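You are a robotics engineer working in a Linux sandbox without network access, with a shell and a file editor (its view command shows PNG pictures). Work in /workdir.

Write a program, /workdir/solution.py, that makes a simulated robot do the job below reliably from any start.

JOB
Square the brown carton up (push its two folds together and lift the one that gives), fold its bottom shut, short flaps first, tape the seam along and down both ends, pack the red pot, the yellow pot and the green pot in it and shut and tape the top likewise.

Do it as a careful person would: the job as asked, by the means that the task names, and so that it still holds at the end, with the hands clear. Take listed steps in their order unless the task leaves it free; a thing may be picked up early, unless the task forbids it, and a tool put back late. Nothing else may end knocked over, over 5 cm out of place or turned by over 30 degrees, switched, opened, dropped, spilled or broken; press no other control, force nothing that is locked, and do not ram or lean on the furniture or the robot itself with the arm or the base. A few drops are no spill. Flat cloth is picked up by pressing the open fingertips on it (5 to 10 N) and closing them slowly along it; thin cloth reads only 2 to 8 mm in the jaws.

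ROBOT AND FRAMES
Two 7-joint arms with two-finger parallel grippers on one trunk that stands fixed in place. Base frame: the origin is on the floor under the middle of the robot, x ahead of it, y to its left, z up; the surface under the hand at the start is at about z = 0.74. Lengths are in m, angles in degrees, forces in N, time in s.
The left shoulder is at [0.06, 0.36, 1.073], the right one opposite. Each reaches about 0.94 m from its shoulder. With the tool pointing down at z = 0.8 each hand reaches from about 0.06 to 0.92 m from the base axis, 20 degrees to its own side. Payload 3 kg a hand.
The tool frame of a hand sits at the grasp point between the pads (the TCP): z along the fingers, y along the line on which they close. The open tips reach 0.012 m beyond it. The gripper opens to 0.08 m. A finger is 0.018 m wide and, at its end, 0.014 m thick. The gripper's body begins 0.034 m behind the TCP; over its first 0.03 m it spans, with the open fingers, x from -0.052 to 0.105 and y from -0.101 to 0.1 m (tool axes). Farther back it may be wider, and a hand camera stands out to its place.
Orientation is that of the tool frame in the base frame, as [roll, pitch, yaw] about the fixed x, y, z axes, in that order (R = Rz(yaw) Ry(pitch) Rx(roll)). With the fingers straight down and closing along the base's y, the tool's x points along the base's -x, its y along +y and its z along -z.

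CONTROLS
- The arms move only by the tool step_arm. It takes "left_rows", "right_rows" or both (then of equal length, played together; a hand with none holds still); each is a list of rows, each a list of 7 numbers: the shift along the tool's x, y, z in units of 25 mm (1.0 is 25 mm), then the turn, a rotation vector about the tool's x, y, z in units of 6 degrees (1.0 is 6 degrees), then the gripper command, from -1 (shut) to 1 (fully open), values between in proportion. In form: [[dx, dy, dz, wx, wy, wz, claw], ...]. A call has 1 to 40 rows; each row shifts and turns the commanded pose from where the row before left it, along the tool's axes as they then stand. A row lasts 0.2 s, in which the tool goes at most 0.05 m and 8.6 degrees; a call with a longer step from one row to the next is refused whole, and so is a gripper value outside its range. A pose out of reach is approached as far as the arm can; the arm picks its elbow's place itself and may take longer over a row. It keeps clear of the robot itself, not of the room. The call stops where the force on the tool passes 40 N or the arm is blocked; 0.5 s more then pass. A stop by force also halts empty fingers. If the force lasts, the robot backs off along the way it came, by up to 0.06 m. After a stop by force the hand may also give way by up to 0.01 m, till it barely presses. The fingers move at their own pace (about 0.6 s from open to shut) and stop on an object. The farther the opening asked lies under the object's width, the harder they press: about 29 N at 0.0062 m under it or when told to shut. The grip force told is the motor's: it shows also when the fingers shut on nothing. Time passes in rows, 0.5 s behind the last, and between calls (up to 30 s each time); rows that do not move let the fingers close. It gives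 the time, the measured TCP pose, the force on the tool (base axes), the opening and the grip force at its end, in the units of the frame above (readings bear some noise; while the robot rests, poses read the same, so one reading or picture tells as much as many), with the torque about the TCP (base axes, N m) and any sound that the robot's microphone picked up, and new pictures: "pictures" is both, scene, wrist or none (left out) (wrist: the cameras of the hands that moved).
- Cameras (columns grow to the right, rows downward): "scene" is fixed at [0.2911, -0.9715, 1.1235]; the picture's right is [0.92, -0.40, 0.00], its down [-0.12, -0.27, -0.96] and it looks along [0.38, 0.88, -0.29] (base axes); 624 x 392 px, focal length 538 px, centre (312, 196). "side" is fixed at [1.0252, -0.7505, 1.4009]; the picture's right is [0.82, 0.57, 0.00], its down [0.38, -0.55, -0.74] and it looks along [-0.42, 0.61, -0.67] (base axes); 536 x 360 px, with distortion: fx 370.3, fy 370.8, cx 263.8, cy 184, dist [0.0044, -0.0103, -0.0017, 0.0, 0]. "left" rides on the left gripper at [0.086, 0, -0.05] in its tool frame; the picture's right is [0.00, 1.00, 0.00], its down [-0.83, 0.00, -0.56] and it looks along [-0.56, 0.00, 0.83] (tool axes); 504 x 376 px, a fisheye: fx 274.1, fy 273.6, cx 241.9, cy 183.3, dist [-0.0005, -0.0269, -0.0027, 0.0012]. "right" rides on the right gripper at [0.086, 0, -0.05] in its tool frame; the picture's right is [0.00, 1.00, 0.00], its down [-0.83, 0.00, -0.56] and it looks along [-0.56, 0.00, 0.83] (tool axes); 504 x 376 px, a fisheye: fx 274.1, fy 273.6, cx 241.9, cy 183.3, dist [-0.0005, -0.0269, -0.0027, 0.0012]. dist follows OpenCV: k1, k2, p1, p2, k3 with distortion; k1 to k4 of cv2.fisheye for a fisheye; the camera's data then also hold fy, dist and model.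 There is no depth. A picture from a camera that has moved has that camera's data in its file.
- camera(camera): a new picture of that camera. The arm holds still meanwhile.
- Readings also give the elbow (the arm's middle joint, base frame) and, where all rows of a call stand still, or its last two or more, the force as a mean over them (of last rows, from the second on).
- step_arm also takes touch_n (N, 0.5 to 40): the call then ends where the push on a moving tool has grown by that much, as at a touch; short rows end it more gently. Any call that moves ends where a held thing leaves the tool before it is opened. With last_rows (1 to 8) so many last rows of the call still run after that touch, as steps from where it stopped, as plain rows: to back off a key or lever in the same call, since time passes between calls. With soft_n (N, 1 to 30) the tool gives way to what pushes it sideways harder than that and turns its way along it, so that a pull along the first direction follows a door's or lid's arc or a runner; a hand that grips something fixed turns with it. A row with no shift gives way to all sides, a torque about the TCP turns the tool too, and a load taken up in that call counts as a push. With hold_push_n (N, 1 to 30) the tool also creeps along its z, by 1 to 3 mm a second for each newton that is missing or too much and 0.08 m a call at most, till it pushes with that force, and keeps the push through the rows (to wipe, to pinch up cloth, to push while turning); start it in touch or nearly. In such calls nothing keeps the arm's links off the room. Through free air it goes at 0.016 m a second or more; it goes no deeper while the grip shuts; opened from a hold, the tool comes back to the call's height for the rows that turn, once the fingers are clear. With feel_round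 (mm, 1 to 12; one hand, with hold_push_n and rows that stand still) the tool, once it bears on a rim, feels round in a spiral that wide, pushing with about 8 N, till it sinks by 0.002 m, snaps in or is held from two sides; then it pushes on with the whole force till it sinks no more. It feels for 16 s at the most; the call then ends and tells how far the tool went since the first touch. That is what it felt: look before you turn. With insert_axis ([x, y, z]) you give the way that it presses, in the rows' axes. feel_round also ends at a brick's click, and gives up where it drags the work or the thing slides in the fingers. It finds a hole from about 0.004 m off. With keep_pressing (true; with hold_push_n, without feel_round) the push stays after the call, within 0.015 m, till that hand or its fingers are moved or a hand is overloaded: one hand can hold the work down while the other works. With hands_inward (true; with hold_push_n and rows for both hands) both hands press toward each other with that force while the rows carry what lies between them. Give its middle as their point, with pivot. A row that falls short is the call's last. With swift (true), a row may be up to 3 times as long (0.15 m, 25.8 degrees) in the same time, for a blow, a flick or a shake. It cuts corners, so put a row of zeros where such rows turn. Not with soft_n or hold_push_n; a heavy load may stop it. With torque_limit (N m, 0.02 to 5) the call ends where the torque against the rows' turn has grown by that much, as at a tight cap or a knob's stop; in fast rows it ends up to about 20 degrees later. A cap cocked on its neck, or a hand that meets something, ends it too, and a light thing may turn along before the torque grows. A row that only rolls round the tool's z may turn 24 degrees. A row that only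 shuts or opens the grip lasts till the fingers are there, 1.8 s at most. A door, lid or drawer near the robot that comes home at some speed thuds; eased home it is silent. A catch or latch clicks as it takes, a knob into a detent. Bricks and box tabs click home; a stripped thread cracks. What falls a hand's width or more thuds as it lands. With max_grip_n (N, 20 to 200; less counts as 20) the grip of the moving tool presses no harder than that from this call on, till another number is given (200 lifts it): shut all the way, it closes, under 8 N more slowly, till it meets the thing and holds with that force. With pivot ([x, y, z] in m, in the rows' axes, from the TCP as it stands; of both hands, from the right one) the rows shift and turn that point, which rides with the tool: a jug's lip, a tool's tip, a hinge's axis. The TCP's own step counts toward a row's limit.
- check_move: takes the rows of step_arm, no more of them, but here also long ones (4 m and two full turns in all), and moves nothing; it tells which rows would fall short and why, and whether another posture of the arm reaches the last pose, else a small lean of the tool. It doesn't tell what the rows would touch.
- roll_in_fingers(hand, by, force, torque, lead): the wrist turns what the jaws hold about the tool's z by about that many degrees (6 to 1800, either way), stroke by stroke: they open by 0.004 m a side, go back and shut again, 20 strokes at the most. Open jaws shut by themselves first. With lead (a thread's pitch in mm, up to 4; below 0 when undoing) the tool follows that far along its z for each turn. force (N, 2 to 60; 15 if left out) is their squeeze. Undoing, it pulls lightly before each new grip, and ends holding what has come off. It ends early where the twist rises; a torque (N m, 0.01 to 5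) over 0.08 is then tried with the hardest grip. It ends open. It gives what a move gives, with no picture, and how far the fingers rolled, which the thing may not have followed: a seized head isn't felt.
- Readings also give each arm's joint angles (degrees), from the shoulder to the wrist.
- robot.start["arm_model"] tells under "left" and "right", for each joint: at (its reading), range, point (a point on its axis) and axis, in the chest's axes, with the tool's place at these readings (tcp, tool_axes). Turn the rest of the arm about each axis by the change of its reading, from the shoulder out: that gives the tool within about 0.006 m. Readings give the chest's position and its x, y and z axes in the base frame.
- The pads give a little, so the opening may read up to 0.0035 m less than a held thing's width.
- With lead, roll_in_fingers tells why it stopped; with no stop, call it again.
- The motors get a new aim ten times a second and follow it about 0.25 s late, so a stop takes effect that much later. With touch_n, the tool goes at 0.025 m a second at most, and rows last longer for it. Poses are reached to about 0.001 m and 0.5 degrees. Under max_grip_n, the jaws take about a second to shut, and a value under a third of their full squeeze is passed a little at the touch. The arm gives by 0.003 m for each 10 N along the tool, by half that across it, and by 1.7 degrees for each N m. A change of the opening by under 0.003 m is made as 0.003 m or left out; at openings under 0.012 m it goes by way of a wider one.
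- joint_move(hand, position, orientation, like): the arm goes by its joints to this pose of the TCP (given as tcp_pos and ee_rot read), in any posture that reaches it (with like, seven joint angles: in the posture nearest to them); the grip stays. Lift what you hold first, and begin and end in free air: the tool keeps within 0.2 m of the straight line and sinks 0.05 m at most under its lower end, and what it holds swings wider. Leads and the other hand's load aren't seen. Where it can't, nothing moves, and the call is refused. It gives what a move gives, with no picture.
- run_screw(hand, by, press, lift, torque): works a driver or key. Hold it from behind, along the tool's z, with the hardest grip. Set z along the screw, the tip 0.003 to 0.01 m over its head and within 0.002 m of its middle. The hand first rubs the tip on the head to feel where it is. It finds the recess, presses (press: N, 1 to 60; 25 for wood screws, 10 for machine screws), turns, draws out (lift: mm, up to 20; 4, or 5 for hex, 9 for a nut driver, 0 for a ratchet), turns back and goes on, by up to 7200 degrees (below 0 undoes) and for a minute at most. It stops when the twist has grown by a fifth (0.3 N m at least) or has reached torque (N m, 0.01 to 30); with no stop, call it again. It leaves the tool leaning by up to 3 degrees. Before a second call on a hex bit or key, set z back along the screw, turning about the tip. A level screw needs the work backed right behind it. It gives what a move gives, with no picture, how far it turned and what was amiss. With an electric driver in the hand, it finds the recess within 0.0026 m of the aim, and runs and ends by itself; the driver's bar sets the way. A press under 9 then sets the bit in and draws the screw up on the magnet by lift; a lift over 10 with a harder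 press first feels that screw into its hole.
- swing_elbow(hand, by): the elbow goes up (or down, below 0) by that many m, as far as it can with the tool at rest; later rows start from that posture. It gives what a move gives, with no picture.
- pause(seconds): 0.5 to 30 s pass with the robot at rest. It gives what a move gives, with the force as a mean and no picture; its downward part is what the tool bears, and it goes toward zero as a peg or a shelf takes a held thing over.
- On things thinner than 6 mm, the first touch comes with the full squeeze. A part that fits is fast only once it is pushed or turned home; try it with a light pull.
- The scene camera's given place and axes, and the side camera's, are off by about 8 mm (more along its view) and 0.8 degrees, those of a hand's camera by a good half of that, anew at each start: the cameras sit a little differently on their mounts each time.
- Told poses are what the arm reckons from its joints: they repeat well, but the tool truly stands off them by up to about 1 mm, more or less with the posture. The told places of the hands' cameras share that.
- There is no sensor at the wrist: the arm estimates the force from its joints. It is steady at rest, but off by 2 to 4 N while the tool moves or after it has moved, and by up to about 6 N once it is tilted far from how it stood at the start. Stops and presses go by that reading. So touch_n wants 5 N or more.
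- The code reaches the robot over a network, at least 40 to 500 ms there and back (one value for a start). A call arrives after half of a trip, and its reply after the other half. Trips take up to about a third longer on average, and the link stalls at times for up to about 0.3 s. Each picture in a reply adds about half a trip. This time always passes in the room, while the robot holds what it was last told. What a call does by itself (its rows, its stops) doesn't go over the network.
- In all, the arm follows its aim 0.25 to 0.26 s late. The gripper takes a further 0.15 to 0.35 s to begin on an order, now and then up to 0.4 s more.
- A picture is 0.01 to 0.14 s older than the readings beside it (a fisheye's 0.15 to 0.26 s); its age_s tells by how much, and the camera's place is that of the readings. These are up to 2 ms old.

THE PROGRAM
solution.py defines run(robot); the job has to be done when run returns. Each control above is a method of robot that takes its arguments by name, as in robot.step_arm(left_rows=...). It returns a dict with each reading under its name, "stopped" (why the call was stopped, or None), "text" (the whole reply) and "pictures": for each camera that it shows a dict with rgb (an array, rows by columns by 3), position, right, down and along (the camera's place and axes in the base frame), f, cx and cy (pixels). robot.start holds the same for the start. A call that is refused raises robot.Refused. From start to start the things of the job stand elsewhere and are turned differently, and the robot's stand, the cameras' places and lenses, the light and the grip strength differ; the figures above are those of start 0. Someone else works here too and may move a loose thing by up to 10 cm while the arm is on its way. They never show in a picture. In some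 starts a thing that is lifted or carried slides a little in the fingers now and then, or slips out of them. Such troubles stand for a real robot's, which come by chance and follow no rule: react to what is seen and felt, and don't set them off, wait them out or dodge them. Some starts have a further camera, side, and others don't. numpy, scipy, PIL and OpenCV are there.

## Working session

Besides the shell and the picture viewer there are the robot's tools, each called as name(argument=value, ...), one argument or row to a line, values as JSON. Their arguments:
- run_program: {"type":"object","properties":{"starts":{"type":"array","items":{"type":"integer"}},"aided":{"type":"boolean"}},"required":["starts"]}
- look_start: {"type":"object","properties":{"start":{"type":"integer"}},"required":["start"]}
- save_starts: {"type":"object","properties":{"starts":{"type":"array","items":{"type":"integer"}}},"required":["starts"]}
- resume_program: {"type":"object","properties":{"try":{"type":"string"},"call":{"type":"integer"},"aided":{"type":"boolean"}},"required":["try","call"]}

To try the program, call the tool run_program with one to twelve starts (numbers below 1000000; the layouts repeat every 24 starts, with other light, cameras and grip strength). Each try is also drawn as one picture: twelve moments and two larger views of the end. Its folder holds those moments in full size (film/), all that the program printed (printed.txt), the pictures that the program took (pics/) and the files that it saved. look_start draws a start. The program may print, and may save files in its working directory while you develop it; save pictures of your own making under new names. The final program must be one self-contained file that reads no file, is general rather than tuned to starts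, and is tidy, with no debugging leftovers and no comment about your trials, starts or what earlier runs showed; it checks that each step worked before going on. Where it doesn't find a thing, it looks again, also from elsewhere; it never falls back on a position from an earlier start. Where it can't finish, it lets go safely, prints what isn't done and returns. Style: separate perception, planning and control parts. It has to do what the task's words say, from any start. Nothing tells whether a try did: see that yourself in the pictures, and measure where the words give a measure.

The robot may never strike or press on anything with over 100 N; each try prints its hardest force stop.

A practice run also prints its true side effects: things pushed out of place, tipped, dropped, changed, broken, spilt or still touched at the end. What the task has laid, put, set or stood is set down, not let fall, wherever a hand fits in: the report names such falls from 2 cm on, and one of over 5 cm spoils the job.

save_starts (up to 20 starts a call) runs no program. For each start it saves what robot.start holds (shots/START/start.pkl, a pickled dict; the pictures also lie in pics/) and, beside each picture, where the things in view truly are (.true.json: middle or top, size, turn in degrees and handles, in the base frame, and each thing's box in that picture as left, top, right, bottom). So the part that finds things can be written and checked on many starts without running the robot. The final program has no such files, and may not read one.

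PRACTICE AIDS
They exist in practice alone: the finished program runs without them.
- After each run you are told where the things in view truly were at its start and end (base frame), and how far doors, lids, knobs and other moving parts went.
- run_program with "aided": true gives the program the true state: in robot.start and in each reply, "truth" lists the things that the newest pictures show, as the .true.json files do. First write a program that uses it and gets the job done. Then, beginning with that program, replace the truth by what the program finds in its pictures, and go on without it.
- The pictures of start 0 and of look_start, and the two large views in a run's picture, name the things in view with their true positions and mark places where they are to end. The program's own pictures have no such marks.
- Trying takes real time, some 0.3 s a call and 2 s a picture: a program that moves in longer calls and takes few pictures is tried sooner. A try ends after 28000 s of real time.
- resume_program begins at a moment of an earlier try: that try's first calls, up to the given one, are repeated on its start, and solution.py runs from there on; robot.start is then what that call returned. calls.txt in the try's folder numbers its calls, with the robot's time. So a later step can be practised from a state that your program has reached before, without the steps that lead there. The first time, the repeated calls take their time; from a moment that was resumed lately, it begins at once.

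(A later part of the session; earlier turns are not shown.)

```bash
cd /workdir; cat build.sh; wc -l src/*; ls
```

```text
#!/bin/bash
# ./build.sh dev [LAST]  -> harness build ; ./build.sh exp FILE -> harness + experiment(job) ; ./build.sh -> final
cd /workdir
if [ "$1" = dev ]; then (cat src/[1-5]_*.py dev/why.py dev/harness.py; echo "LAST = ${2:-99}") > solution.py
elif [ "$1" = exp ]; then (cat src/[1-5]_*.py dev/why.py dev/harness.py $2; echo "LAST = ${3:-99}") > solution.py
else cat src/[1-6]_*.py > solution.py; fi
python3 -m py_compile solution.py && wc -l solution.py
   309 src/1_common.py
   346 src/2_perception.py
   789 src/3_planning.py
    81 src/4_control.py
   562 src/5_job.py
    10 src/6_run.py
  2097 total
__pycache__
build.sh
data
dev
mk.sh
pics
runs
shots
solution.py
src
src_062
src_079
src_088
start0
tools
v
```

```bash
cd /workdir; cat src/1_common.py src/4_control.py src/6_run.py
```

```text
"""Squares up a flat carton, tapes its bottom, packs three pots and tapes its top.

Parts: geometry and sizes, perception (hand cameras), planning (arms, room, places,
tool paths), control (the robot's calls) and the job that ties them together.
Lengths are in m, angles in degrees, and all places are in the base frame.
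"""
import collections
import contextlib
import copy
import functools
import itertools
import math
from dataclasses import dataclass, field, replace

import cv2
import numpy as np
from scipy.spatial.transform import Rotation

# ======================================================================================
# Geometry and sizes
# ======================================================================================

X, Y, Z = np.eye(3)
HANDS = ("left", "right")
POTS = ("red", "yellow", "green")

TABLE = 0.74                                   # height of the table top
LENGTH, WIDTH, HEIGHT = 0.22, 0.15, 0.102      # inside of the carton
CARD = 0.003                                   # thickness of its board
FLAP = 0.076                                   # from a flap's hinge to its free edge
SHORT_DROP = 0.004                             # the short flaps hinge that far under the rim
POT_RADIUS, POT_HEIGHT = 0.0275, 0.04
GUN_MIDDLE = TABLE + 0.029                     # height of the lying gun's middle plane
ROLL, ROLLER = (0.129, 0.027), (0.234, -0.032)  # ahead and left of the handle's middle
GUN_GRIP = 0.063                               # the grip, as near the heavy roll as fingers fit


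class Failure(Exception):
    """A step did not work."""


class Touch(Failure):
    """A careful move ended at a touch."""


class Refusal(Failure):
    """The robot would not make a move."""


def vec(*values):
    return np.array(values, float)


def unit(v):
    return np.asarray(v, float) / np.linalg.norm(v)


def sind(angle):
    return math.sin(math.radians(angle))


def cosd(angle):
    return math.cos(math.radians(angle))


def wrap(angle, period=360.0):
    return (angle + period / 2) % period - period / 2


def heading(yaw):
    """The level unit vector with that yaw."""
    return vec(cosd(yaw), sind(yaw), 0)


def yaw_of(v):
    return math.degrees(math.atan2(v[1], v[0]))


def at_height(point, z):
    return vec(point[0], point[1], z)


def apart(p, q):
    """The distance of two points as seen from above."""
    return math.hypot(p[0] - q[0], p[1] - q[1])


def turn(axis, angle):
    return Rotation.from_rotvec(unit(axis) * angle, degrees=True).as_matrix()


def rotvec(matrix):
    return Rotation.from_matrix(matrix).as_rotvec()


def euler(axes):
    """Roll, pitch and yaw of these axes."""
    yaw = yaw_of(axes[:, 0]) if apart(axes[:, 0], Z) > 1e-6 else 0.0
    rest = turn(Z, -yaw) @ axes
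    return [math.degrees(math.atan2(-rest[1, 2], rest[1, 1])), math.degrees(math.atan2(-rest[2, 0], rest[0, 0])), yaw]


def frame(z, x):
    """Axes (as columns) with that z and an x as near as can be to the given one."""
    z = unit(z)
    x = unit(x - z * np.dot(x, z))
    return np.column_stack([x, np.cross(z, x), z])


def leaning(toward, lean):
    """Tool axes with the camera on the side `toward` and the wrist leaning to that side."""
    return frame(-Z * cosd(lean) - toward * sind(lean), toward)


@dataclass
class Thing:
    """Something that lies or stands on the table."""
    x: float
    y: float
    yaw: float = 0.0

    @property
    def ahead(self):
        return heading(self.yaw)

    @property
    def left(self):
        return heading(self.yaw + 90)

    def point(self, ahead=0.0, left=0.0, z=TABLE):
        return vec(self.x, self.y, z) + ahead * self.ahead + left * self.left


@dataclass
class Tube(Thing):
    """The carton on its side: the middle of the wall beneath, with the right fold ahead."""
    skew: float = 2.3                          # 0 is flat and 90 square

    def solids(self):
        slant = WIDTH / 2 * (self.ahead * cosd(self.skew) + Z * sind(self.skew))
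        return carton_solids(self.point(z=TABLE + CARD) + slant, self.ahead, Z, self.left,
                             self.skew, [0] * 4, [0] * 4)

    def freedom(self):
        """The values that a fit may change, and by how much."""
        return vec(self.x, self.y, self.yaw, self.skew), vec(0.02, 0.02, 8, min(self.skew / 3, 10))

    def changed(self, values):
        return Tube(*values)


@dataclass
class Box(Thing):
    """The carton standing, with its seam ahead. Flap angles count inward from upright."""
    skew: float = 90.0
    closed_below: bool = False
    long_flaps: tuple = (0.0, 0.0)             # right, left
    short_flaps: tuple = (0.0, 0.0)            # far, near

    @property
    def rim(self):
        return TABLE + HEIGHT + (0.001 if self.closed_below else FLAP - 0.001)

    def solids(self):
        upper = [self.long_flaps[0], self.short_flaps[0], self.long_flaps[1], self.short_flaps[1]]
        solids = carton_solids(self.point(z=self.rim - HEIGHT / 2), self.ahead, self.left, Z,
                               self.skew, upper, [0] * 4)
        if not self.closed_below:
            return solids
        floor = Solid.block(self.point(-LENGTH / 2, -WIDTH / 2), LENGTH * self.ahead, WIDTH * self.left, CARD * Z)
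        return [solid for i, solid in enumerate(solids) if i % 3 < 2] + [floor]

    def freedom(self):
        """The values that a fit may change, and by how much."""
        values = vec(self.x, self.y, self.yaw, self.skew, *self.long_flaps, *self.short_flaps)
        return values, vec(0.02, 0.02, 8, 0.2 if self.closed_below else 8, 10, 10, 10, 10)

    def changed(self, values):
        return Box(*values[:4], self.closed_below, tuple(values[4:6]), tuple(values[6:]))


@dataclass
class Room:
    """The table's near edge, the walls at its sides and the leaflet that stands on it."""
    edge: float
    left: float
    right: float
    leaflet: Thing = None

    def region(self, margin):
        """The ranges of x and y in which things are looked for."""
        return (self.edge + margin, self.edge + 0.55), (self.right + margin, self.left - margin)

    def holds(self, points):
        """Whether the points lie over the table."""
        (near, far), (right, left) = self.region(0.01)
        x, y = points[..., 0], points[..., 1]
        return (x > near) & (x < far) & (y > right) & (y < left)


@dataclass
class Scene:
    """What is known of the room and of the loose things in it."""
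    room: Room
    carton: Thing = None
    gun: Thing = None
    pots: dict = field(default_factory=dict)

    def solids(self):
        pots = [solid for pot in self.pots.values() for solid in pot_solids(pot)]
        return self.carton.solids() + lying_gun_solids(self.gun) + pots


class Solid:
    """A convex prism: a ring of corners, swept along a vector."""

    def __init__(self, ring, sweep):
        self.corners = np.vstack([ring, ring + sweep])

    @classmethod
    def block(cls, corner, a, b, c):
        return cls(corner + np.array([0 * a, a, a + b, b]), c)

    @classmethod
    def cylinder(cls, foot, radius, height, axes=np.eye(3), sides=24):
        angles = np.arange(sides) * 2 * np.pi / sides
        ring = np.outer(np.cos(angles), axes[:, 0]) + np.outer(np.sin(angles), axes[:, 1])
        return cls(foot + radius * (1 + 3.3 / sides ** 2) * ring, height * axes[:, 2])

    def faces(self):
        """Outward normals and offsets: the sides, then the two ends."""
        k = len(self.corners) // 2
        ring = self.corners[:k]
        sides = np.roll(ring, -1, axis=0) - ring
        end = np.cross(sides[0], sides[1])
        normals = np.vstack([np.cross(sides, self.corners[k] - ring[0]), end, end])
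        points = np.vstack([ring, ring[0], self.corners[k]])
        outward = np.sign(np.sum(normals * (points - self.corners.mean(axis=0)), axis=1))
        normals *= (outward / np.linalg.norm(normals, axis=1))[:, None]
        return normals, np.sum(normals * points, axis=1)

    def outline(self, eye):
        """The edges, as pairs of corner numbers, that bound the solid as seen from there."""
        normals, offsets = self.faces()
        seen = normals @ eye > offsets
        k = len(self.corners) // 2
        i = np.arange(k)
        j = (i + 1) % k
        return np.vstack([np.c_[i, j][seen[i] != seen[k]],
                          np.c_[i + k, j + k][seen[i] != seen[k + 1]],
                          np.c_[j, j + k][seen[i] != seen[j]]])

    def range(self, eye, rays):
        """How far each ray goes till it meets the solid (infinite where it misses)."""
        normals, offsets = self.faces()
        rate = rays @ normals.T
        steps = (offsets - normals @ eye) / np.where(rate == 0, 1e-12, rate)
        enter = np.where(rate < 0, steps, 0).max(axis=-1)
        leave = np.where(rate >= 0, steps, np.inf).min(axis=-1)
        return np.where(enter < leave, enter, np.inf)


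def carton_solids(middle, along, across, up, skew, upper, lower):
    """Walls and flaps; `upper` and `lower` hold four flap angles each, going round."""
    slant = WIDTH * (along * cosd(skew) + across * sind(skew))
    first = middle - (LENGTH * along + slant) / 2
    corners = [first, first + LENGTH * along, first + LENGTH * along + slant, first + slant]
    hand = np.dot(np.cross(along, across), up)
    solids = []
    for i, start in enumerate(corners):
        side = corners[(i + 1) % 4] - start
        way = unit(side)
        out = hand * np.cross(way, up)
        solids.append(Solid.block(start - HEIGHT / 2 * up - 0.001 * way, side + 0.002 * way,
                                  HEIGHT * up, CARD * out))
        hinge = HEIGHT / 2 - SHORT_DROP * (i % 2)
        for end, angle in ((up, upper[i]), (-up, lower[i])):
            solids.append(Solid.block(
                start + 0.0027 * way + hinge * end, side - 0.0054 * way,
                FLAP * (end * cosd(angle) - out * sind(angle)),
                CARD * (out * cosd(angle) + end * sind(angle))))
    return solids


def pot_solids(pot, foot=TABLE):
    return [Solid.cylinder(pot.point(z=foot), POT_RADIUS - 0.0012, POT_HEIGHT - 0.01),
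            Solid.cylinder(pot.point(z=foot + POT_HEIGHT - 0.01), POT_RADIUS, 0.01)]


def gun_solids(middle, axes):
    """Handle, roll and roller; the axes point ahead, to the roll's side and across."""
    def place(*offsets):
        return middle + axes @ vec(*offsets)
    half = [(0.0065, -0.017), (0.0105, -0.013), (0.0105, 0.013), (0.0065, 0.017)]
    ring = [place(-0.058, sign * a, sign * b) for sign in (1, -1) for a, b in half]
    return [Solid(np.array(ring), 0.118 * axes[:, 0]),
            Solid.cylinder(place(*ROLL, -0.0255), 0.0528, 0.051, axes),
            Solid.cylinder(place(*ROLLER, -0.027), 0.012, 0.054, axes, sides=12)]


def lying_gun_solids(gun):
    return gun_solids(gun.point(z=GUN_MIDDLE), turn(Z, gun.yaw))


def leaflet_solids(leaflet):
    """The tent behind the middle of its front foot; ahead points away from the robot."""
    ring = np.array([leaflet.point(0, -0.21), leaflet.point(0.193, -0.21),
                     leaflet.point(0.0965, -0.21, TABLE + 0.265)])
    return [Solid(ring, 0.42 * leaflet.left)]


# ======================================================================================
# Control
# ======================================================================================

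class Body:
    """Sends poses to the robot. Its rows act on the commanded pose, so that is kept here."""

    def __init__(self, robot):
        self.robot = robot
        self.readings = dict(robot.start)
        self.sounds = ""                # all that was heard since this was last emptied
        self.aim = {hand: self.pose(hand, self.opening(hand)) for hand in HANDS}

    def pose(self, hand, opening):
        axes = Rotation.from_euler("xyz", self.readings[hand + "_ee_rot"], degrees=True).as_matrix()
        return Pose(vec(*self.readings[hand + "_tcp_pos"]), axes, opening)

    def opening(self, hand):
        return self.readings[hand + "_opening"]

    def postures(self):
        return {hand: vec(*self.readings[hand + "_joint angles"]) for hand in HANDS}

    def lag(self, hand, offset=np.zeros(3)):
        """By how much a point that rides with the tool is held back from its aim."""
        aim, real = self.aim[hand], self.pose(hand, 0)
        return aim.point - real.point + (aim.axes - real.axes) @ offset

    def call(self, name, **arguments):
        try:
            reply = getattr(self.robot, name)(**arguments)
        except self.robot.Refused as refusal:
            raise Refusal(f"the robot refused a move: {refusal}") from None
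        self.readings.update(reply)
        self.sounds += str(reply.get("heard", ""))
        trouble = reply.get("stopped") or next((key for key in reply if "out of reach" in key), None)
        if trouble:
            self.aim = {hand: self.pose(hand, self.aim[hand].opening) for hand in HANDS}
            raise (Touch if "as much as was asked" in trouble else Failure)(f"a move was cut short: {trouble}")
        return reply

    def row(self, start, goal):
        shift = start.axes.T @ (goal.point - start.point) / 0.025
        twist = np.degrees(rotvec(start.axes.T @ goal.axes)) / 6
        return [*map(float, shift), *map(float, twist), float(np.clip(goal.opening / 0.04 - 1, -1, 1))]

    def move(self, ways, step=0.03, turn_step=8.0, rest=1, **options):
        """Follows the ways by so many metres and degrees a row, then rests for some rows."""
        paths = subdivide(self.aim, ways, step, turn_step)
        paths = {hand: [self.aim[hand], *path, *path[-1:] * rest] for hand, path in paths.items()}
        for first in range(0, len(next(iter(paths.values()))) - 1, 40):
            parts = {hand: path[first:first + 41] for hand, path in paths.items()}
            self.aim.update({hand: part[-1] for hand, part in parts.items()})
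            self.call("step_arm", **{hand + "_rows": [self.row(*pair) for pair in zip(part, part[1:])]
                                     for hand, part in parts.items()}, **options)

    def creep(self, ways):
        """Follows ways that should be free; a touch ends the move."""
        self.move(ways, 0.01, touch_n=10)

    def settle(self, ways):
        """Lowers what is held along the ways, or till it touches down."""
        with contextlib.suppress(Touch):
            self.move(ways, 0.004, touch_n=7)

    def grip(self, hand, opening):
        self.move({hand: [shifted(self.aim[hand], 0, opening)]}, rest=4)

    def swing(self, hand, pose, posture):
        """Goes to the pose by the joints; the grip stays."""
        before, self.aim[hand] = self.aim[hand], pose
        try:
            self.call("joint_move", hand=hand, position=pose.point.tolist(), orientation=euler(pose.axes), like=posture.tolist())
        except Refusal:
            self.aim[hand] = before
            raise

    def picture(self, hand):
        return self.call("camera", camera=hand)["pictures"][hand]


def run(robot):
    job = Job(robot)
    steps = job.steps()
    for number, (_, step) in enumerate(steps):
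        if not job.attempt(step):
            print("Not done: " + ", ".join(name for name, _ in steps[number:]) + ".")
            return
    print("The pots are packed, and the carton is taped at its bottom and its top.")
```

```bash
cd /workdir; cat src/5_job.py | head -300
```

```text
# ======================================================================================
# The job
# ======================================================================================

class Job:
    """The steps of the job. Each looks first, acts, and raises Failure unless it worked."""

    def __init__(self, robot):
        self.body = Body(robot)
        self.planner = Planner(robot.start)
        self.mounts = {hand: np.zeros(6) for hand in HANDS}
        self.table_colours = {}         # as each camera sees it
        self.scene = self.place = None
        self.former = None              # the carton before a change that has not been checked yet
        self.gun_home = None            # where the gun belongs, while it is not there
        self.held = {}                  # for each hand, the name of what it holds
        self.pot_grip = None            # the pose in which the held pot was taken
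        self.packed = []

    # ---- getting about ----

    def enter(self, ways, touched=(), load=(), apart_till=None):
        """Brings the hands to the first poses of the ways, in postures that can follow them."""
        score, tracks = self.planner.postures(ways, self.body.postures(), self.scene, touched, load, apart_till)
        if score < -0.1:
            raise Failure("the arms cannot reach it")
        waiting = list(ways)
        while waiting:
            routes = ((hand, self.planner.route(hand, self.body.postures(), tracks[hand][0], self.scene, load))
                      for hand in waiting)
            hand, route = next(((hand, route) for hand, route in routes if route), (None, None))
            if not route:
                raise Failure("the arms find no free way")
            for posture in route[:-1]:
                self.swing(hand, posture)
            self.swing(hand, route[-1], ways[hand][0])
            waiting.remove(hand)
        self.body.move({hand: way[:1] for hand, way in ways.items()})

    def swing(self, hand, posture, pose=None, halvings=3):
        """Goes to the posture. A way that the robot refuses is taken in parts, and at last by rows."""
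        pose = Pose(*(pose or self.planner.arms[hand].chain(posture))[:2], self.body.aim[hand].opening)
        try:
            self.body.swing(hand, pose, posture)
        except Refusal:
            if halvings:
                self.swing(hand, (self.body.postures()[hand] + posture) / 2, None, halvings - 1)
                self.swing(hand, posture, pose, halvings - 1)
            else:
                self.body.creep({hand: [pose]})

    def stand_off(self, *hands):
        ways = {hand: way for hand, way in stand_off(self.place).items() if hand in (hands or HANDS)
                and np.linalg.norm(way[0].point - self.body.aim[hand].point) > 0.001}
        if ways:
            self.enter(ways)

    # ---- looking ----

    def view(self, hand):
        view = View(self.body.picture(hand), self.mounts[hand], self.table_colours.get(hand))
        self.table_colours.setdefault(hand, view.table)
        return view

    def view_from(self, hand, poses):
        """A view from the first of the poses that the hand gets to easily, if there is one."""
        for pose in poses:
            if self.planner.postures({hand: [pose]}, self.body.postures(), self.scene)[0] > 0.5:
                self.enter({hand: [pose]})
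                return [self.view(hand)]
        return []

    def search_views(self, near):
        """More and more views of the table: from the hands' waiting places, from afar, from close by."""
        self.stand_off()
        views = [self.view(hand) for hand in HANDS]
        yield views
        self.enter(overview(0.05))
        views = views + [self.view(hand) for hand in HANDS]
        yield views
        for hand, azimuth in (("left", 100), ("right", -100), ("left", 180)):
            self.stand_off()
            views = views + self.view_from(hand, views_of(near.point(), azimuth, 25, 0.4))
            yield views

    def look_for(self, what, find, near):
        for views in self.search_views(near):
            found = find(views)
            if found:
                return found
        raise Failure(f"the {what} is not to be seen")

    def expect(self, carton):
        self.former, self.scene.carton = self.scene.carton, carton

    def see_carton(self):
        """Finds the carton as it is expected, as it was before, or more or less opened."""
        guesses = [guess for guess in (self.scene.carton, self.former) if guess]
        if isinstance(guesses[0], Tube):
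            guesses += [replace(guesses[0], skew=skew) for skew in (2.3, 17, 40, 75) if abs(skew - guesses[0].skew) > 8]
        self.scene.carton = self.look_for("carton", lambda views: find_carton(views, guesses, self.scene.room), guesses[0])
        self.former = None
        return self.scene.carton

    def see_pot(self, colour):
        self.scene.pots[colour] = self.look_for(
            colour + " pot", lambda views: find_pot(views, colour, self.scene), self.scene.pots.get(colour, self.place))

    def see_gun(self):
        self.scene.gun = self.look_for("tape gun", lambda views: find_gun(views, self.scene.room), self.gun_home or self.place)

    def see_tape(self):
        """Whether tape runs along the seam and down both ends."""
        box = self.see_carton()
        views = [self.view(hand) for hand in HANDS]
        if not seam_is_taped(views, box):
            return False
        for hand, poses in end_views(box).items():
            views += self.view_from(hand, poses)
            self.stand_off(hand)
        return all(end_is_taped(views, box, side) for side in (1, -1))

    def check_carton(self):
        views = [self.view(hand) for hand in HANDS if hand not in self.held]
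        if overlap(views, self.scene.carton.solids(), ["card", "orange"], self.scene.room) < 0.85:
            raise Failure("the carton has moved")

    # ---- taking hold and letting go ----

    def approach_carton(self, make):
        """Brings the hands through a manoeuvre's first two phases, which end close by the carton."""
        plan = make(self.scene.carton)
        self.enter(joined(plan), ["carton"])
        self.check_carton()
        self.body.creep(list(plan.values())[1])
        self.check_carton()
        return plan

    def holds(self, hand):
        """Whether the fingers still stand as far apart as what they took is wide."""
        least, most = (0.018, 0.03) if self.held.get(hand) == "gun" else (0.047, 0.059)
        return hand in self.held and least < self.body.opening(hand) < most

    def check_held(self, hand):
        if not self.holds(hand):
            raise Failure("the hand has lost what it held")

    def grasp(self, hand, name):
        self.body.grip(hand, 0)
        self.held[hand] = name
        self.check_held(hand)

    def set_down(self, hand, plan):
        self.body.move(plan["lower"], 0.015)
        self.check_held(hand)
        self.body.settle(plan["set"])
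        self.body.grip(hand, plan["off"][hand][0].opening)
        del self.held[hand]
        self.body.move(plan["off"], 0.02)

    def take_pot(self, colour, make):
        """Looks at the pot from right above it, then grips and lifts it. Gives the hand and the plan."""
        ways = joined(make(self.scene.pots[colour]))
        hand, = ways
        self.enter(ways, [colour])
        pot = find_pot([self.view(hand)], colour, self.scene)
        if pot is None or apart(pot.point(), self.scene.pots[colour].point()) > 0.006:
            raise Failure(f"the {colour} pot has moved")
        plan = make(pot)
        self.body.creep(plan["grip"])
        if overlap([self.view(hand)], pot_solids(pot), [colour], self.scene.room) < 0.6:
            raise Failure(f"the {colour} pot has moved")
        self.pot_grip = self.body.aim[hand]
        del self.scene.pots[colour]
        self.grasp(hand, colour)
        self.body.move(plan["lift"], 0.025)
        self.check_held(hand)
        return hand, plan

    def move_pot(self, colour, make, spot):
        hand, plan = self.take_pot(colour, make)
        self.body.move(plan["carry"], 0.025)
        self.set_down(hand, plan)
        self.scene.pots[colour] = spot

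    def take_gun(self):
        """Looks at the gun from right above it, then grips and lifts it. Gives its handle's look."""
        for _ in range(3):
            self.enter(joined(handle_gun(self.scene.gun), ["over", "grip", "lift"]), ["gun"])
            expected, gun = self.scene.gun, find_gun([self.view("right")], self.scene.room)
            self.scene.gun = gun
            if gun is None or apart(gun.point(), expected.point()) < 0.01 and abs(wrap(gun.yaw - expected.yaw)) < 5:
                break
        else:
            raise Failure("the tape gun does not lie still")
        if gun is None:
            raise Failure("the tape gun has moved")
        plan = handle_gun(gun)
        self.body.creep(plan["grip"])
        if overlap([self.view("right")], lying_gun_solids(gun)[:1], ["red"], self.scene.room) < 0.7:
            raise Failure("the tape gun has moved")
        self.gun_home, self.scene.gun = self.gun_home or gun, None
        self.grasp("right", "gun")
        width = handle_width(self.view("right"))
        self.body.move(plan["lift"], 0.025)
        self.gun_sag(width)
        return width

    def gun_sag(self, width):
        """By how many degrees the gun has sagged in the fingers since its handle looked that wide."""
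        self.check_held("right")
        sag = math.log(max(handle_width(self.view("right")), 1) / width) / 0.033
        if not -4 < sag < 9:
            raise Failure("the tape gun has slid in the fingers")
        return sag

    def put_gun_back(self):
        plan = handle_gun(self.gun_home)
        self.enter(joined(plan, ["back", "lower", "set", "off"]), load=GUN_BALLS)
        self.set_down("right", plan)
        self.scene.gun, self.gun_home = self.gun_home, None

    def put_pot_back(self, hand):
        grip = self.pot_grip
        plan = put_pot(at_height(grip.point, TABLE), grip.axes, grip.point[2] - TABLE, 0.085, hand)
        self.enter(joined(plan), load=POT_BALLS)
        self.set_down(hand, plan)

    # ---- recovering ----

    def back_off(self, hand):
        """Takes a hand up and away from what it may touch."""
        pose, holding = self.body.aim[hand], hand in self.held
        if obstacles(self.scene).gap(hand_balls(*pose, GUN_BALLS if holding else ())) > 0.05:
            return
        if not holding:
            pose = shifted(pose, 0, max(pose.opening, min(self.body.opening(hand) + 0.02, OPEN)))
            self.body.grip(hand, pose.opening)
        level = pose.axes[2, 2] > -0.5 and not holding
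        back = shifted(pose, -0.045 * pose.axes[:, 2] * level + 0.01 * Z)
        self.body.move({hand: [back, shifted(back, np.clip(1.03 - back.point[2], 0.04, 0.2) * Z)]}, 0.015)

    def let_go(self):
        """Takes the hands clear and puts back what they hold."""
        self.held = {hand: name for hand, name in self.held.items() if self.holds(hand)}
        for hand in ("right", "left"):
            with contextlib.suppress(Failure):
                self.back_off(hand)
        for hand, name in list(self.held.items()):
            if name == "gun":
                self.put_gun_back()
            else:
                self.put_pot_back(hand)

    def look_round(self):
        """Finds the loose things anew."""
        self.see_carton()
        if not self.scene.gun:
            self.see_gun()
        for colour in POTS:
            if colour not in self.packed:
                self.see_pot(colour)

    def attempt(self, step, tries=5):
        """Does a step; after a failure it lets go, looks round and tries again."""
        for number in range(tries + 1):
            try:
                if number and self.scene:
                    self.let_go()
                if number == tries:
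                    break
                if number and self.place:
                    self.look_round()
                step()
                return True
            except Failure as failure:
                print(f"{failure}.".capitalize())
        return False

    # ---- the steps ----

    def survey(self):
        """Finds the room and the things, and learns the cameras' mounts from views all round."""
        views = []
        for forward in (0.0, 0.08, -0.08):
            self.body.move(overview(forward), 0.04)
            views += [self.view(hand) for hand in HANDS]
            room = find_room(views)
            self.scene = Scene(room, find_carton(views, [Tube(room.edge + 0.2, (room.left + room.right) / 2 + 0.1, -90)],
                                                 room, 0.28, 60, 0.75), find_gun(views, room))
            if self.scene.carton and self.scene.gun:
                break
        else:
            raise Failure("the flat carton or the tape gun is not to be seen")
        self.place = work_place(self.scene)
        for hand, side, ahead in (("left", 1, -0.15), ("right", -1, 0.28)):
            target = self.scene.carton.point(ahead)
            target[0] = min(target[0], 0.7)
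```

```bash
cd /workdir; cat src/5_job.py | tail -n +301
```

```text
            toward = yaw_of(self.planner.arms[hand].pivots[0] - target)
            for aside, tilt, distance in ((-75, 30, 0.38), (75, 34, 0.34), (0, 22, 0.3)):
                views += self.view_from(hand, views_of(target, toward + side * aside, tilt, distance))
            self.stand_off(hand)
        self.scene, _ = calibrate(views, self.scene, list(self.mounts.values()))
        self.scene.room = find_room(views)
        self.scene.pots = {colour: pot for colour in POTS if (pot := find_pot(views, colour, self.scene))}
        self.scene, agreement = calibrate(views, self.scene, list(self.mounts.values()))
        if agreement < 0.88:
            raise Failure("the pictures do not agree with each other")
        self.place = work_place(self.scene)

    def clear_pots(self):
        """Puts aside the pots that stand where the carton is to be worked on."""
        space = WorkSpace(opening_place(self.scene, self.place), self.place)
        for _ in range(8):
            for colour in POTS:
                self.see_pot(colour)
            if not next(parkings(self.scene, space), None):
                return
            for colour, spot in itertools.islice(parkings(self.scene, space), 8):
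                if make := self.planner.choose(parking_moves(self.scene, colour, spot), colour, self.body.postures(), self.scene):
                    self.move_pot(colour, make, spot)
                    break
            else:
                raise Failure("the pots cannot be put aside")
        raise Failure("the pots stay in the way")

    def place_flat(self):
        """Slides the flat carton to where both hands have room at its folds."""
        for _ in range(5):
            flat, goal = self.see_carton(), opening_place(self.scene, self.place)
            if apart(flat.point(), goal.point()) < 0.012 and abs(flat.yaw - goal.yaw) < 4:
                return
            plan = self.approach_carton(lambda carton: drag(carton, goal))
            self.body.move(plan["press"], 0.004)
            self.body.move(plan["slide"], 0.01, 3)
            self.body.move(plan["off"])
            self.expect(goal)
        raise Failure("the flat carton does not slide into place")

    def open_fold(self, plan):
        """Pushes the flat carton's folds together, lifts the right one and straddles it."""
        try:
            self.body.move(plan["start"], 0.003, rest=0)
            self.body.move(plan["lift"], 0.005)
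        except Failure:
            way = self.scene.carton.ahead
            self.body.move({hand: [shifted(self.body.aim[hand], 0.02 * side * way)] for hand, side in zip(HANDS, (-1, 1))}, 0.004)
            raise
        self.body.move(plan["ease"], 0.012, rest=0)
        self.body.move(plan["straddle"])

    def square_up(self):
        if self.see_carton().skew >= 62:
            return
        plan = self.approach_carton(square_up)
        if "lift" in plan:
            self.open_fold(plan)
        self.expect(replace(self.scene.carton, skew=75))
        self.body.move(plan["raise"], 0.008, 3)
        self.body.move(plan["release"], 0.005, rest=0)
        self.body.move(plan["aside"], rest=0)
        for pose in plan["bend"]["right"]:
            self.body.move({"right": [pose]}, 0.005, 3, rest=0)
            if self.body.lag("right")[2] < -0.014:
                break
        self.body.move(plan["back"], 0.008, rest=0)
        self.body.move(plan["off"])
        if self.see_carton().skew < 62:
            raise Failure("the carton did not open")

    def stand_up(self):
        if isinstance(self.scene.carton, Tube):
            self.stand_off("left")
            plan = self.approach_carton(lambda tube: stand_up(tube, self.place))
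            self.body.grip("right", 0)
            self.expect(replace(self.place, skew=self.scene.carton.skew))
            self.body.move(plan["swing"], 0.03, 6, rest=0)
            self.body.move(plan["set"], 0.008)
            self.body.grip("right", 0.03)
            self.body.move(plan["off"])
        if isinstance(self.see_carton(), Tube):
            raise Failure("the carton does not stand")

    def fold_short_flaps(self):
        plan = self.approach_carton(fold_short_flaps)
        self.body.move(plan["fold"], 0.007)
        self.body.move(plan["bend"], 0.007)
        self.body.move(plan["off"], 0.015)
        self.expect(replace(self.scene.carton, skew=88, short_flaps=(92, 92)))
        if min(self.see_carton().short_flaps) < 70:
            raise Failure("a short flap sprang back")

    def fold_long_flaps(self):
        plan = self.approach_carton(fold_long_flaps)
        self.body.move(plan["fold"], 0.008, 4)
        self.body.move(plan["off"], 0.02)
        self.expect(replace(self.scene.carton, skew=90, long_flaps=(45, 45)))
        if min(self.see_carton().long_flaps) < 30:
            raise Failure("a long flap sprang back")

    def feel(self, taping, face, inward, wanted):
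        """Presses the roller on a face till it is held back by `wanted`, and notes where the face lay.

        The arm gives way to that push, and so does a weak grip, which the gun then prises open.
        """
        opening = self.body.opening("right")
        for _ in range(9):
            self.body.move(taping.plan()[face], 0.004)
            prised = max(0, self.body.opening("right") - opening - 0.00022)
            excess = self.body.lag("right", ROLLER_IN_HAND) @ inward + 8 * prised - wanted
            if abs(excess) < 0.0013 + 4 * prised:
                return
            setattr(taping, face, getattr(taping, face) + np.clip(1.2 * excess, -0.0035, 0.0035))
        raise Failure("the roller does not meet the carton")

    def press_tape(self, taping, phase, pushes=4):
        """Rolls on to that part of the far end, and presses harder till tape is heard to unroll."""
        self.body.sounds = ""
        self.body.move(taping.plan()[phase], 0.004)
        for _ in range(pushes):
            if "rip" not in self.body.sounds:
                taping.far = max(taping.far - 0.0015, -0.01)
                self.body.move(taping.plan()[phase])

    def start_tape(self, taping):
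        self.press_tape(taping, "low", 6)
        if "rip" not in self.body.sounds:
            self.body.move(taping.plan()["ready"])
            raise Failure("the tape does not stick")

    def cut_tape(self, poses):
        """Tilts the gun onto its blade till the tape is heard to part."""
        self.body.sounds = ""
        for pose in poses:
            if "snap" not in self.body.sounds:
                self.body.move({"right": [pose]}, 0.004, 3)

    def bring_box_in_reach(self):
        """Slides the box back to the work place if the gun could not go round it where it stands."""
        for _ in range(3):
            shut = replace(self.scene, carton=replace(self.scene.carton, long_flaps=(90, 90)), gun=None)
            ways = joined(Taping(shut.carton, 10).plan())
            if self.planner.postures(ways, self.body.postures(), shut, ["carton"], GUN_BALLS)[0] > 0:
                return
            goal = replace(self.scene.carton, x=self.place.x, y=self.place.y, yaw=self.place.yaw)
            plan = self.approach_carton(lambda carton: slide_box(carton, goal))
            self.body.move(plan["slide"], 0.004, 1.5)
            self.body.move(plan["off"])
            self.expect(goal)
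            self.see_carton()

    def hold_flaps(self):
        """Presses the long flaps shut, and looks where that has left the box."""
        plan = self.approach_carton(hold_flaps)
        self.body.move(plan["press"], 0.004)
        shut = replace(self.scene.carton, long_flaps=(90, 90))
        box = find_carton([self.view(hand) for hand in HANDS], [shut], self.scene.room, 0.03, 8)
        if box is None or min(box.long_flaps) < 75:
            raise Failure("the long flaps are not held shut")
        self.expect(replace(shut, x=box.x, y=box.y, yaw=box.yaw))
        return plan

    def lay_tape(self):
        """The left hand holds the flaps, then the box, while the right one draws the gun over it."""
        hold = self.hold_flaps()
        box = self.scene.carton
        handle = self.take_gun()
        taping = self.planner.taping(self.body.postures(), self.scene)
        self.enter(joined(taping.plan()), ["carton"], GUN_BALLS, apart_till=taping.together())
        taping.sag = self.gun_sag(handle)
        self.body.move(joined(taping.plan(), ["beside", "ready"]), 0.02)
        self.start_tape(taping)
        self.press_tape(taping, "middle")
        self.press_tape(taping, "high")
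        self.body.move(taping.plan()["rise"], 0.005, rest=0)
        self.feel(taping, "top", -Z, 0.006)
        self.body.move(taping.plan()["begin"], 0.005)
        self.body.move(hold["off"], rest=0)
        self.body.move(taping.plan()["seam"], 0.015)
        hold = hold_box(box)
        self.enter(joined(hold), ["carton"])
        self.body.move(hold["near"], rest=0)
        self.body.move(hold["press"], 0.005)
        self.body.move(taping.plan()["round"], 0.005, 6)
        self.feel(taping, "near", box.ahead, 0.005)
        self.body.move(taping.plan()["down"], 0.005)
        self.cut_tape(taping.plan()["cut"]["right"])
        self.body.move(taping.plan()["off"], 0.012)
        self.body.move(hold["off"])
        self.put_gun_back()

    def tape(self):
        if not self.see_tape():
            self.bring_box_in_reach()
            self.lay_tape()
            if not self.see_tape():
                raise Failure("the tape does not run along the seam and down both ends")
        if self.gun_home:
            self.take_gun()
            self.put_gun_back()

    def turn_over(self):
        if not self.scene.carton.closed_below:
            plan = self.approach_carton(turn_over)
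            self.body.move(plan["clamp"], 0.005)
            self.body.move(plan["lift"], 0.015)
            self.expect(Box(*pose_of(self.scene.carton), closed_below=True))
            self.body.move(plan["turn"], 0.015, 6)
            self.body.move(plan["set"], 0.01)
            self.body.move(plan["off"], 0.015)
        if not self.see_carton().closed_below:
            raise Failure("the carton has not turned over")

    def spread_long_flaps(self):
        plan = self.approach_carton(spread_long_flaps)
        self.body.move(plan["bend"], 0.01)
        self.body.move(plan["off"], 0.02)
        self.expect(replace(self.scene.carton, long_flaps=(-53, -53)))
        if max(self.see_carton().long_flaps) > -42:
            raise Failure("a long flap does not stay open")

    def fetching_move(self, colour, scene, least):
        return self.planner.choose(fetching_moves(scene.carton, len(self.packed)), colour, self.body.postures(), scene, least)

    def bring_to_box(self, colour):
        """Moves a pot to a spot from which it can be taken the way the box needs."""
        for spot in spots_by_box(self.scene, colour)[:10]:
            if self.fetching_move(colour, replace(self.scene, pots={**self.scene.pots, colour: spot}), 0.25):
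                if make := self.planner.choose(parking_moves(self.scene, colour, spot), colour, self.body.postures(), self.scene):
                    return self.move_pot(colour, make, spot)
        raise Failure(f"the {colour} pot cannot be reached")

    def pack(self, colour):
        for _ in range(3):
            self.see_pot(colour)
            if make := self.fetching_move(colour, self.scene, 0.12):
                break
            self.bring_to_box(colour)
        else:
            raise Failure(f"the {colour} pot cannot be reached")
        self.enter(make_room(self.place))
        hand, _ = self.take_pot(colour, make)
        plan = packing_move(self.scene.carton, len(self.packed))
        self.enter(joined(plan), ["carton"], POT_BALLS)
        self.check_held(hand)
        self.set_down(hand, plan)
        if not pot_in_box([self.view(hand)], colour, self.scene.carton):
            raise Failure(f"the {colour} pot is not in the box")
        self.packed.append(colour)

    def steps(self):
        def shutting(end):
            return [(f"fold the short {end} flaps", self.fold_short_flaps),
                    (f"fold the long {end} flaps", self.fold_long_flaps), (f"tape the {end}", self.tape)]
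        return [("find the things", self.survey), ("put the pots aside", self.clear_pots),
                ("lay the carton ready", self.place_flat), ("square the carton up", self.square_up),
                ("stand it on end", self.stand_up), *shutting("bottom"), ("turn it over", self.turn_over),
                ("open its top", self.spread_long_flaps),
                *[(f"pack the {colour} pot", functools.partial(self.pack, colour)) for colour in POTS],
                *shutting("top")]
```

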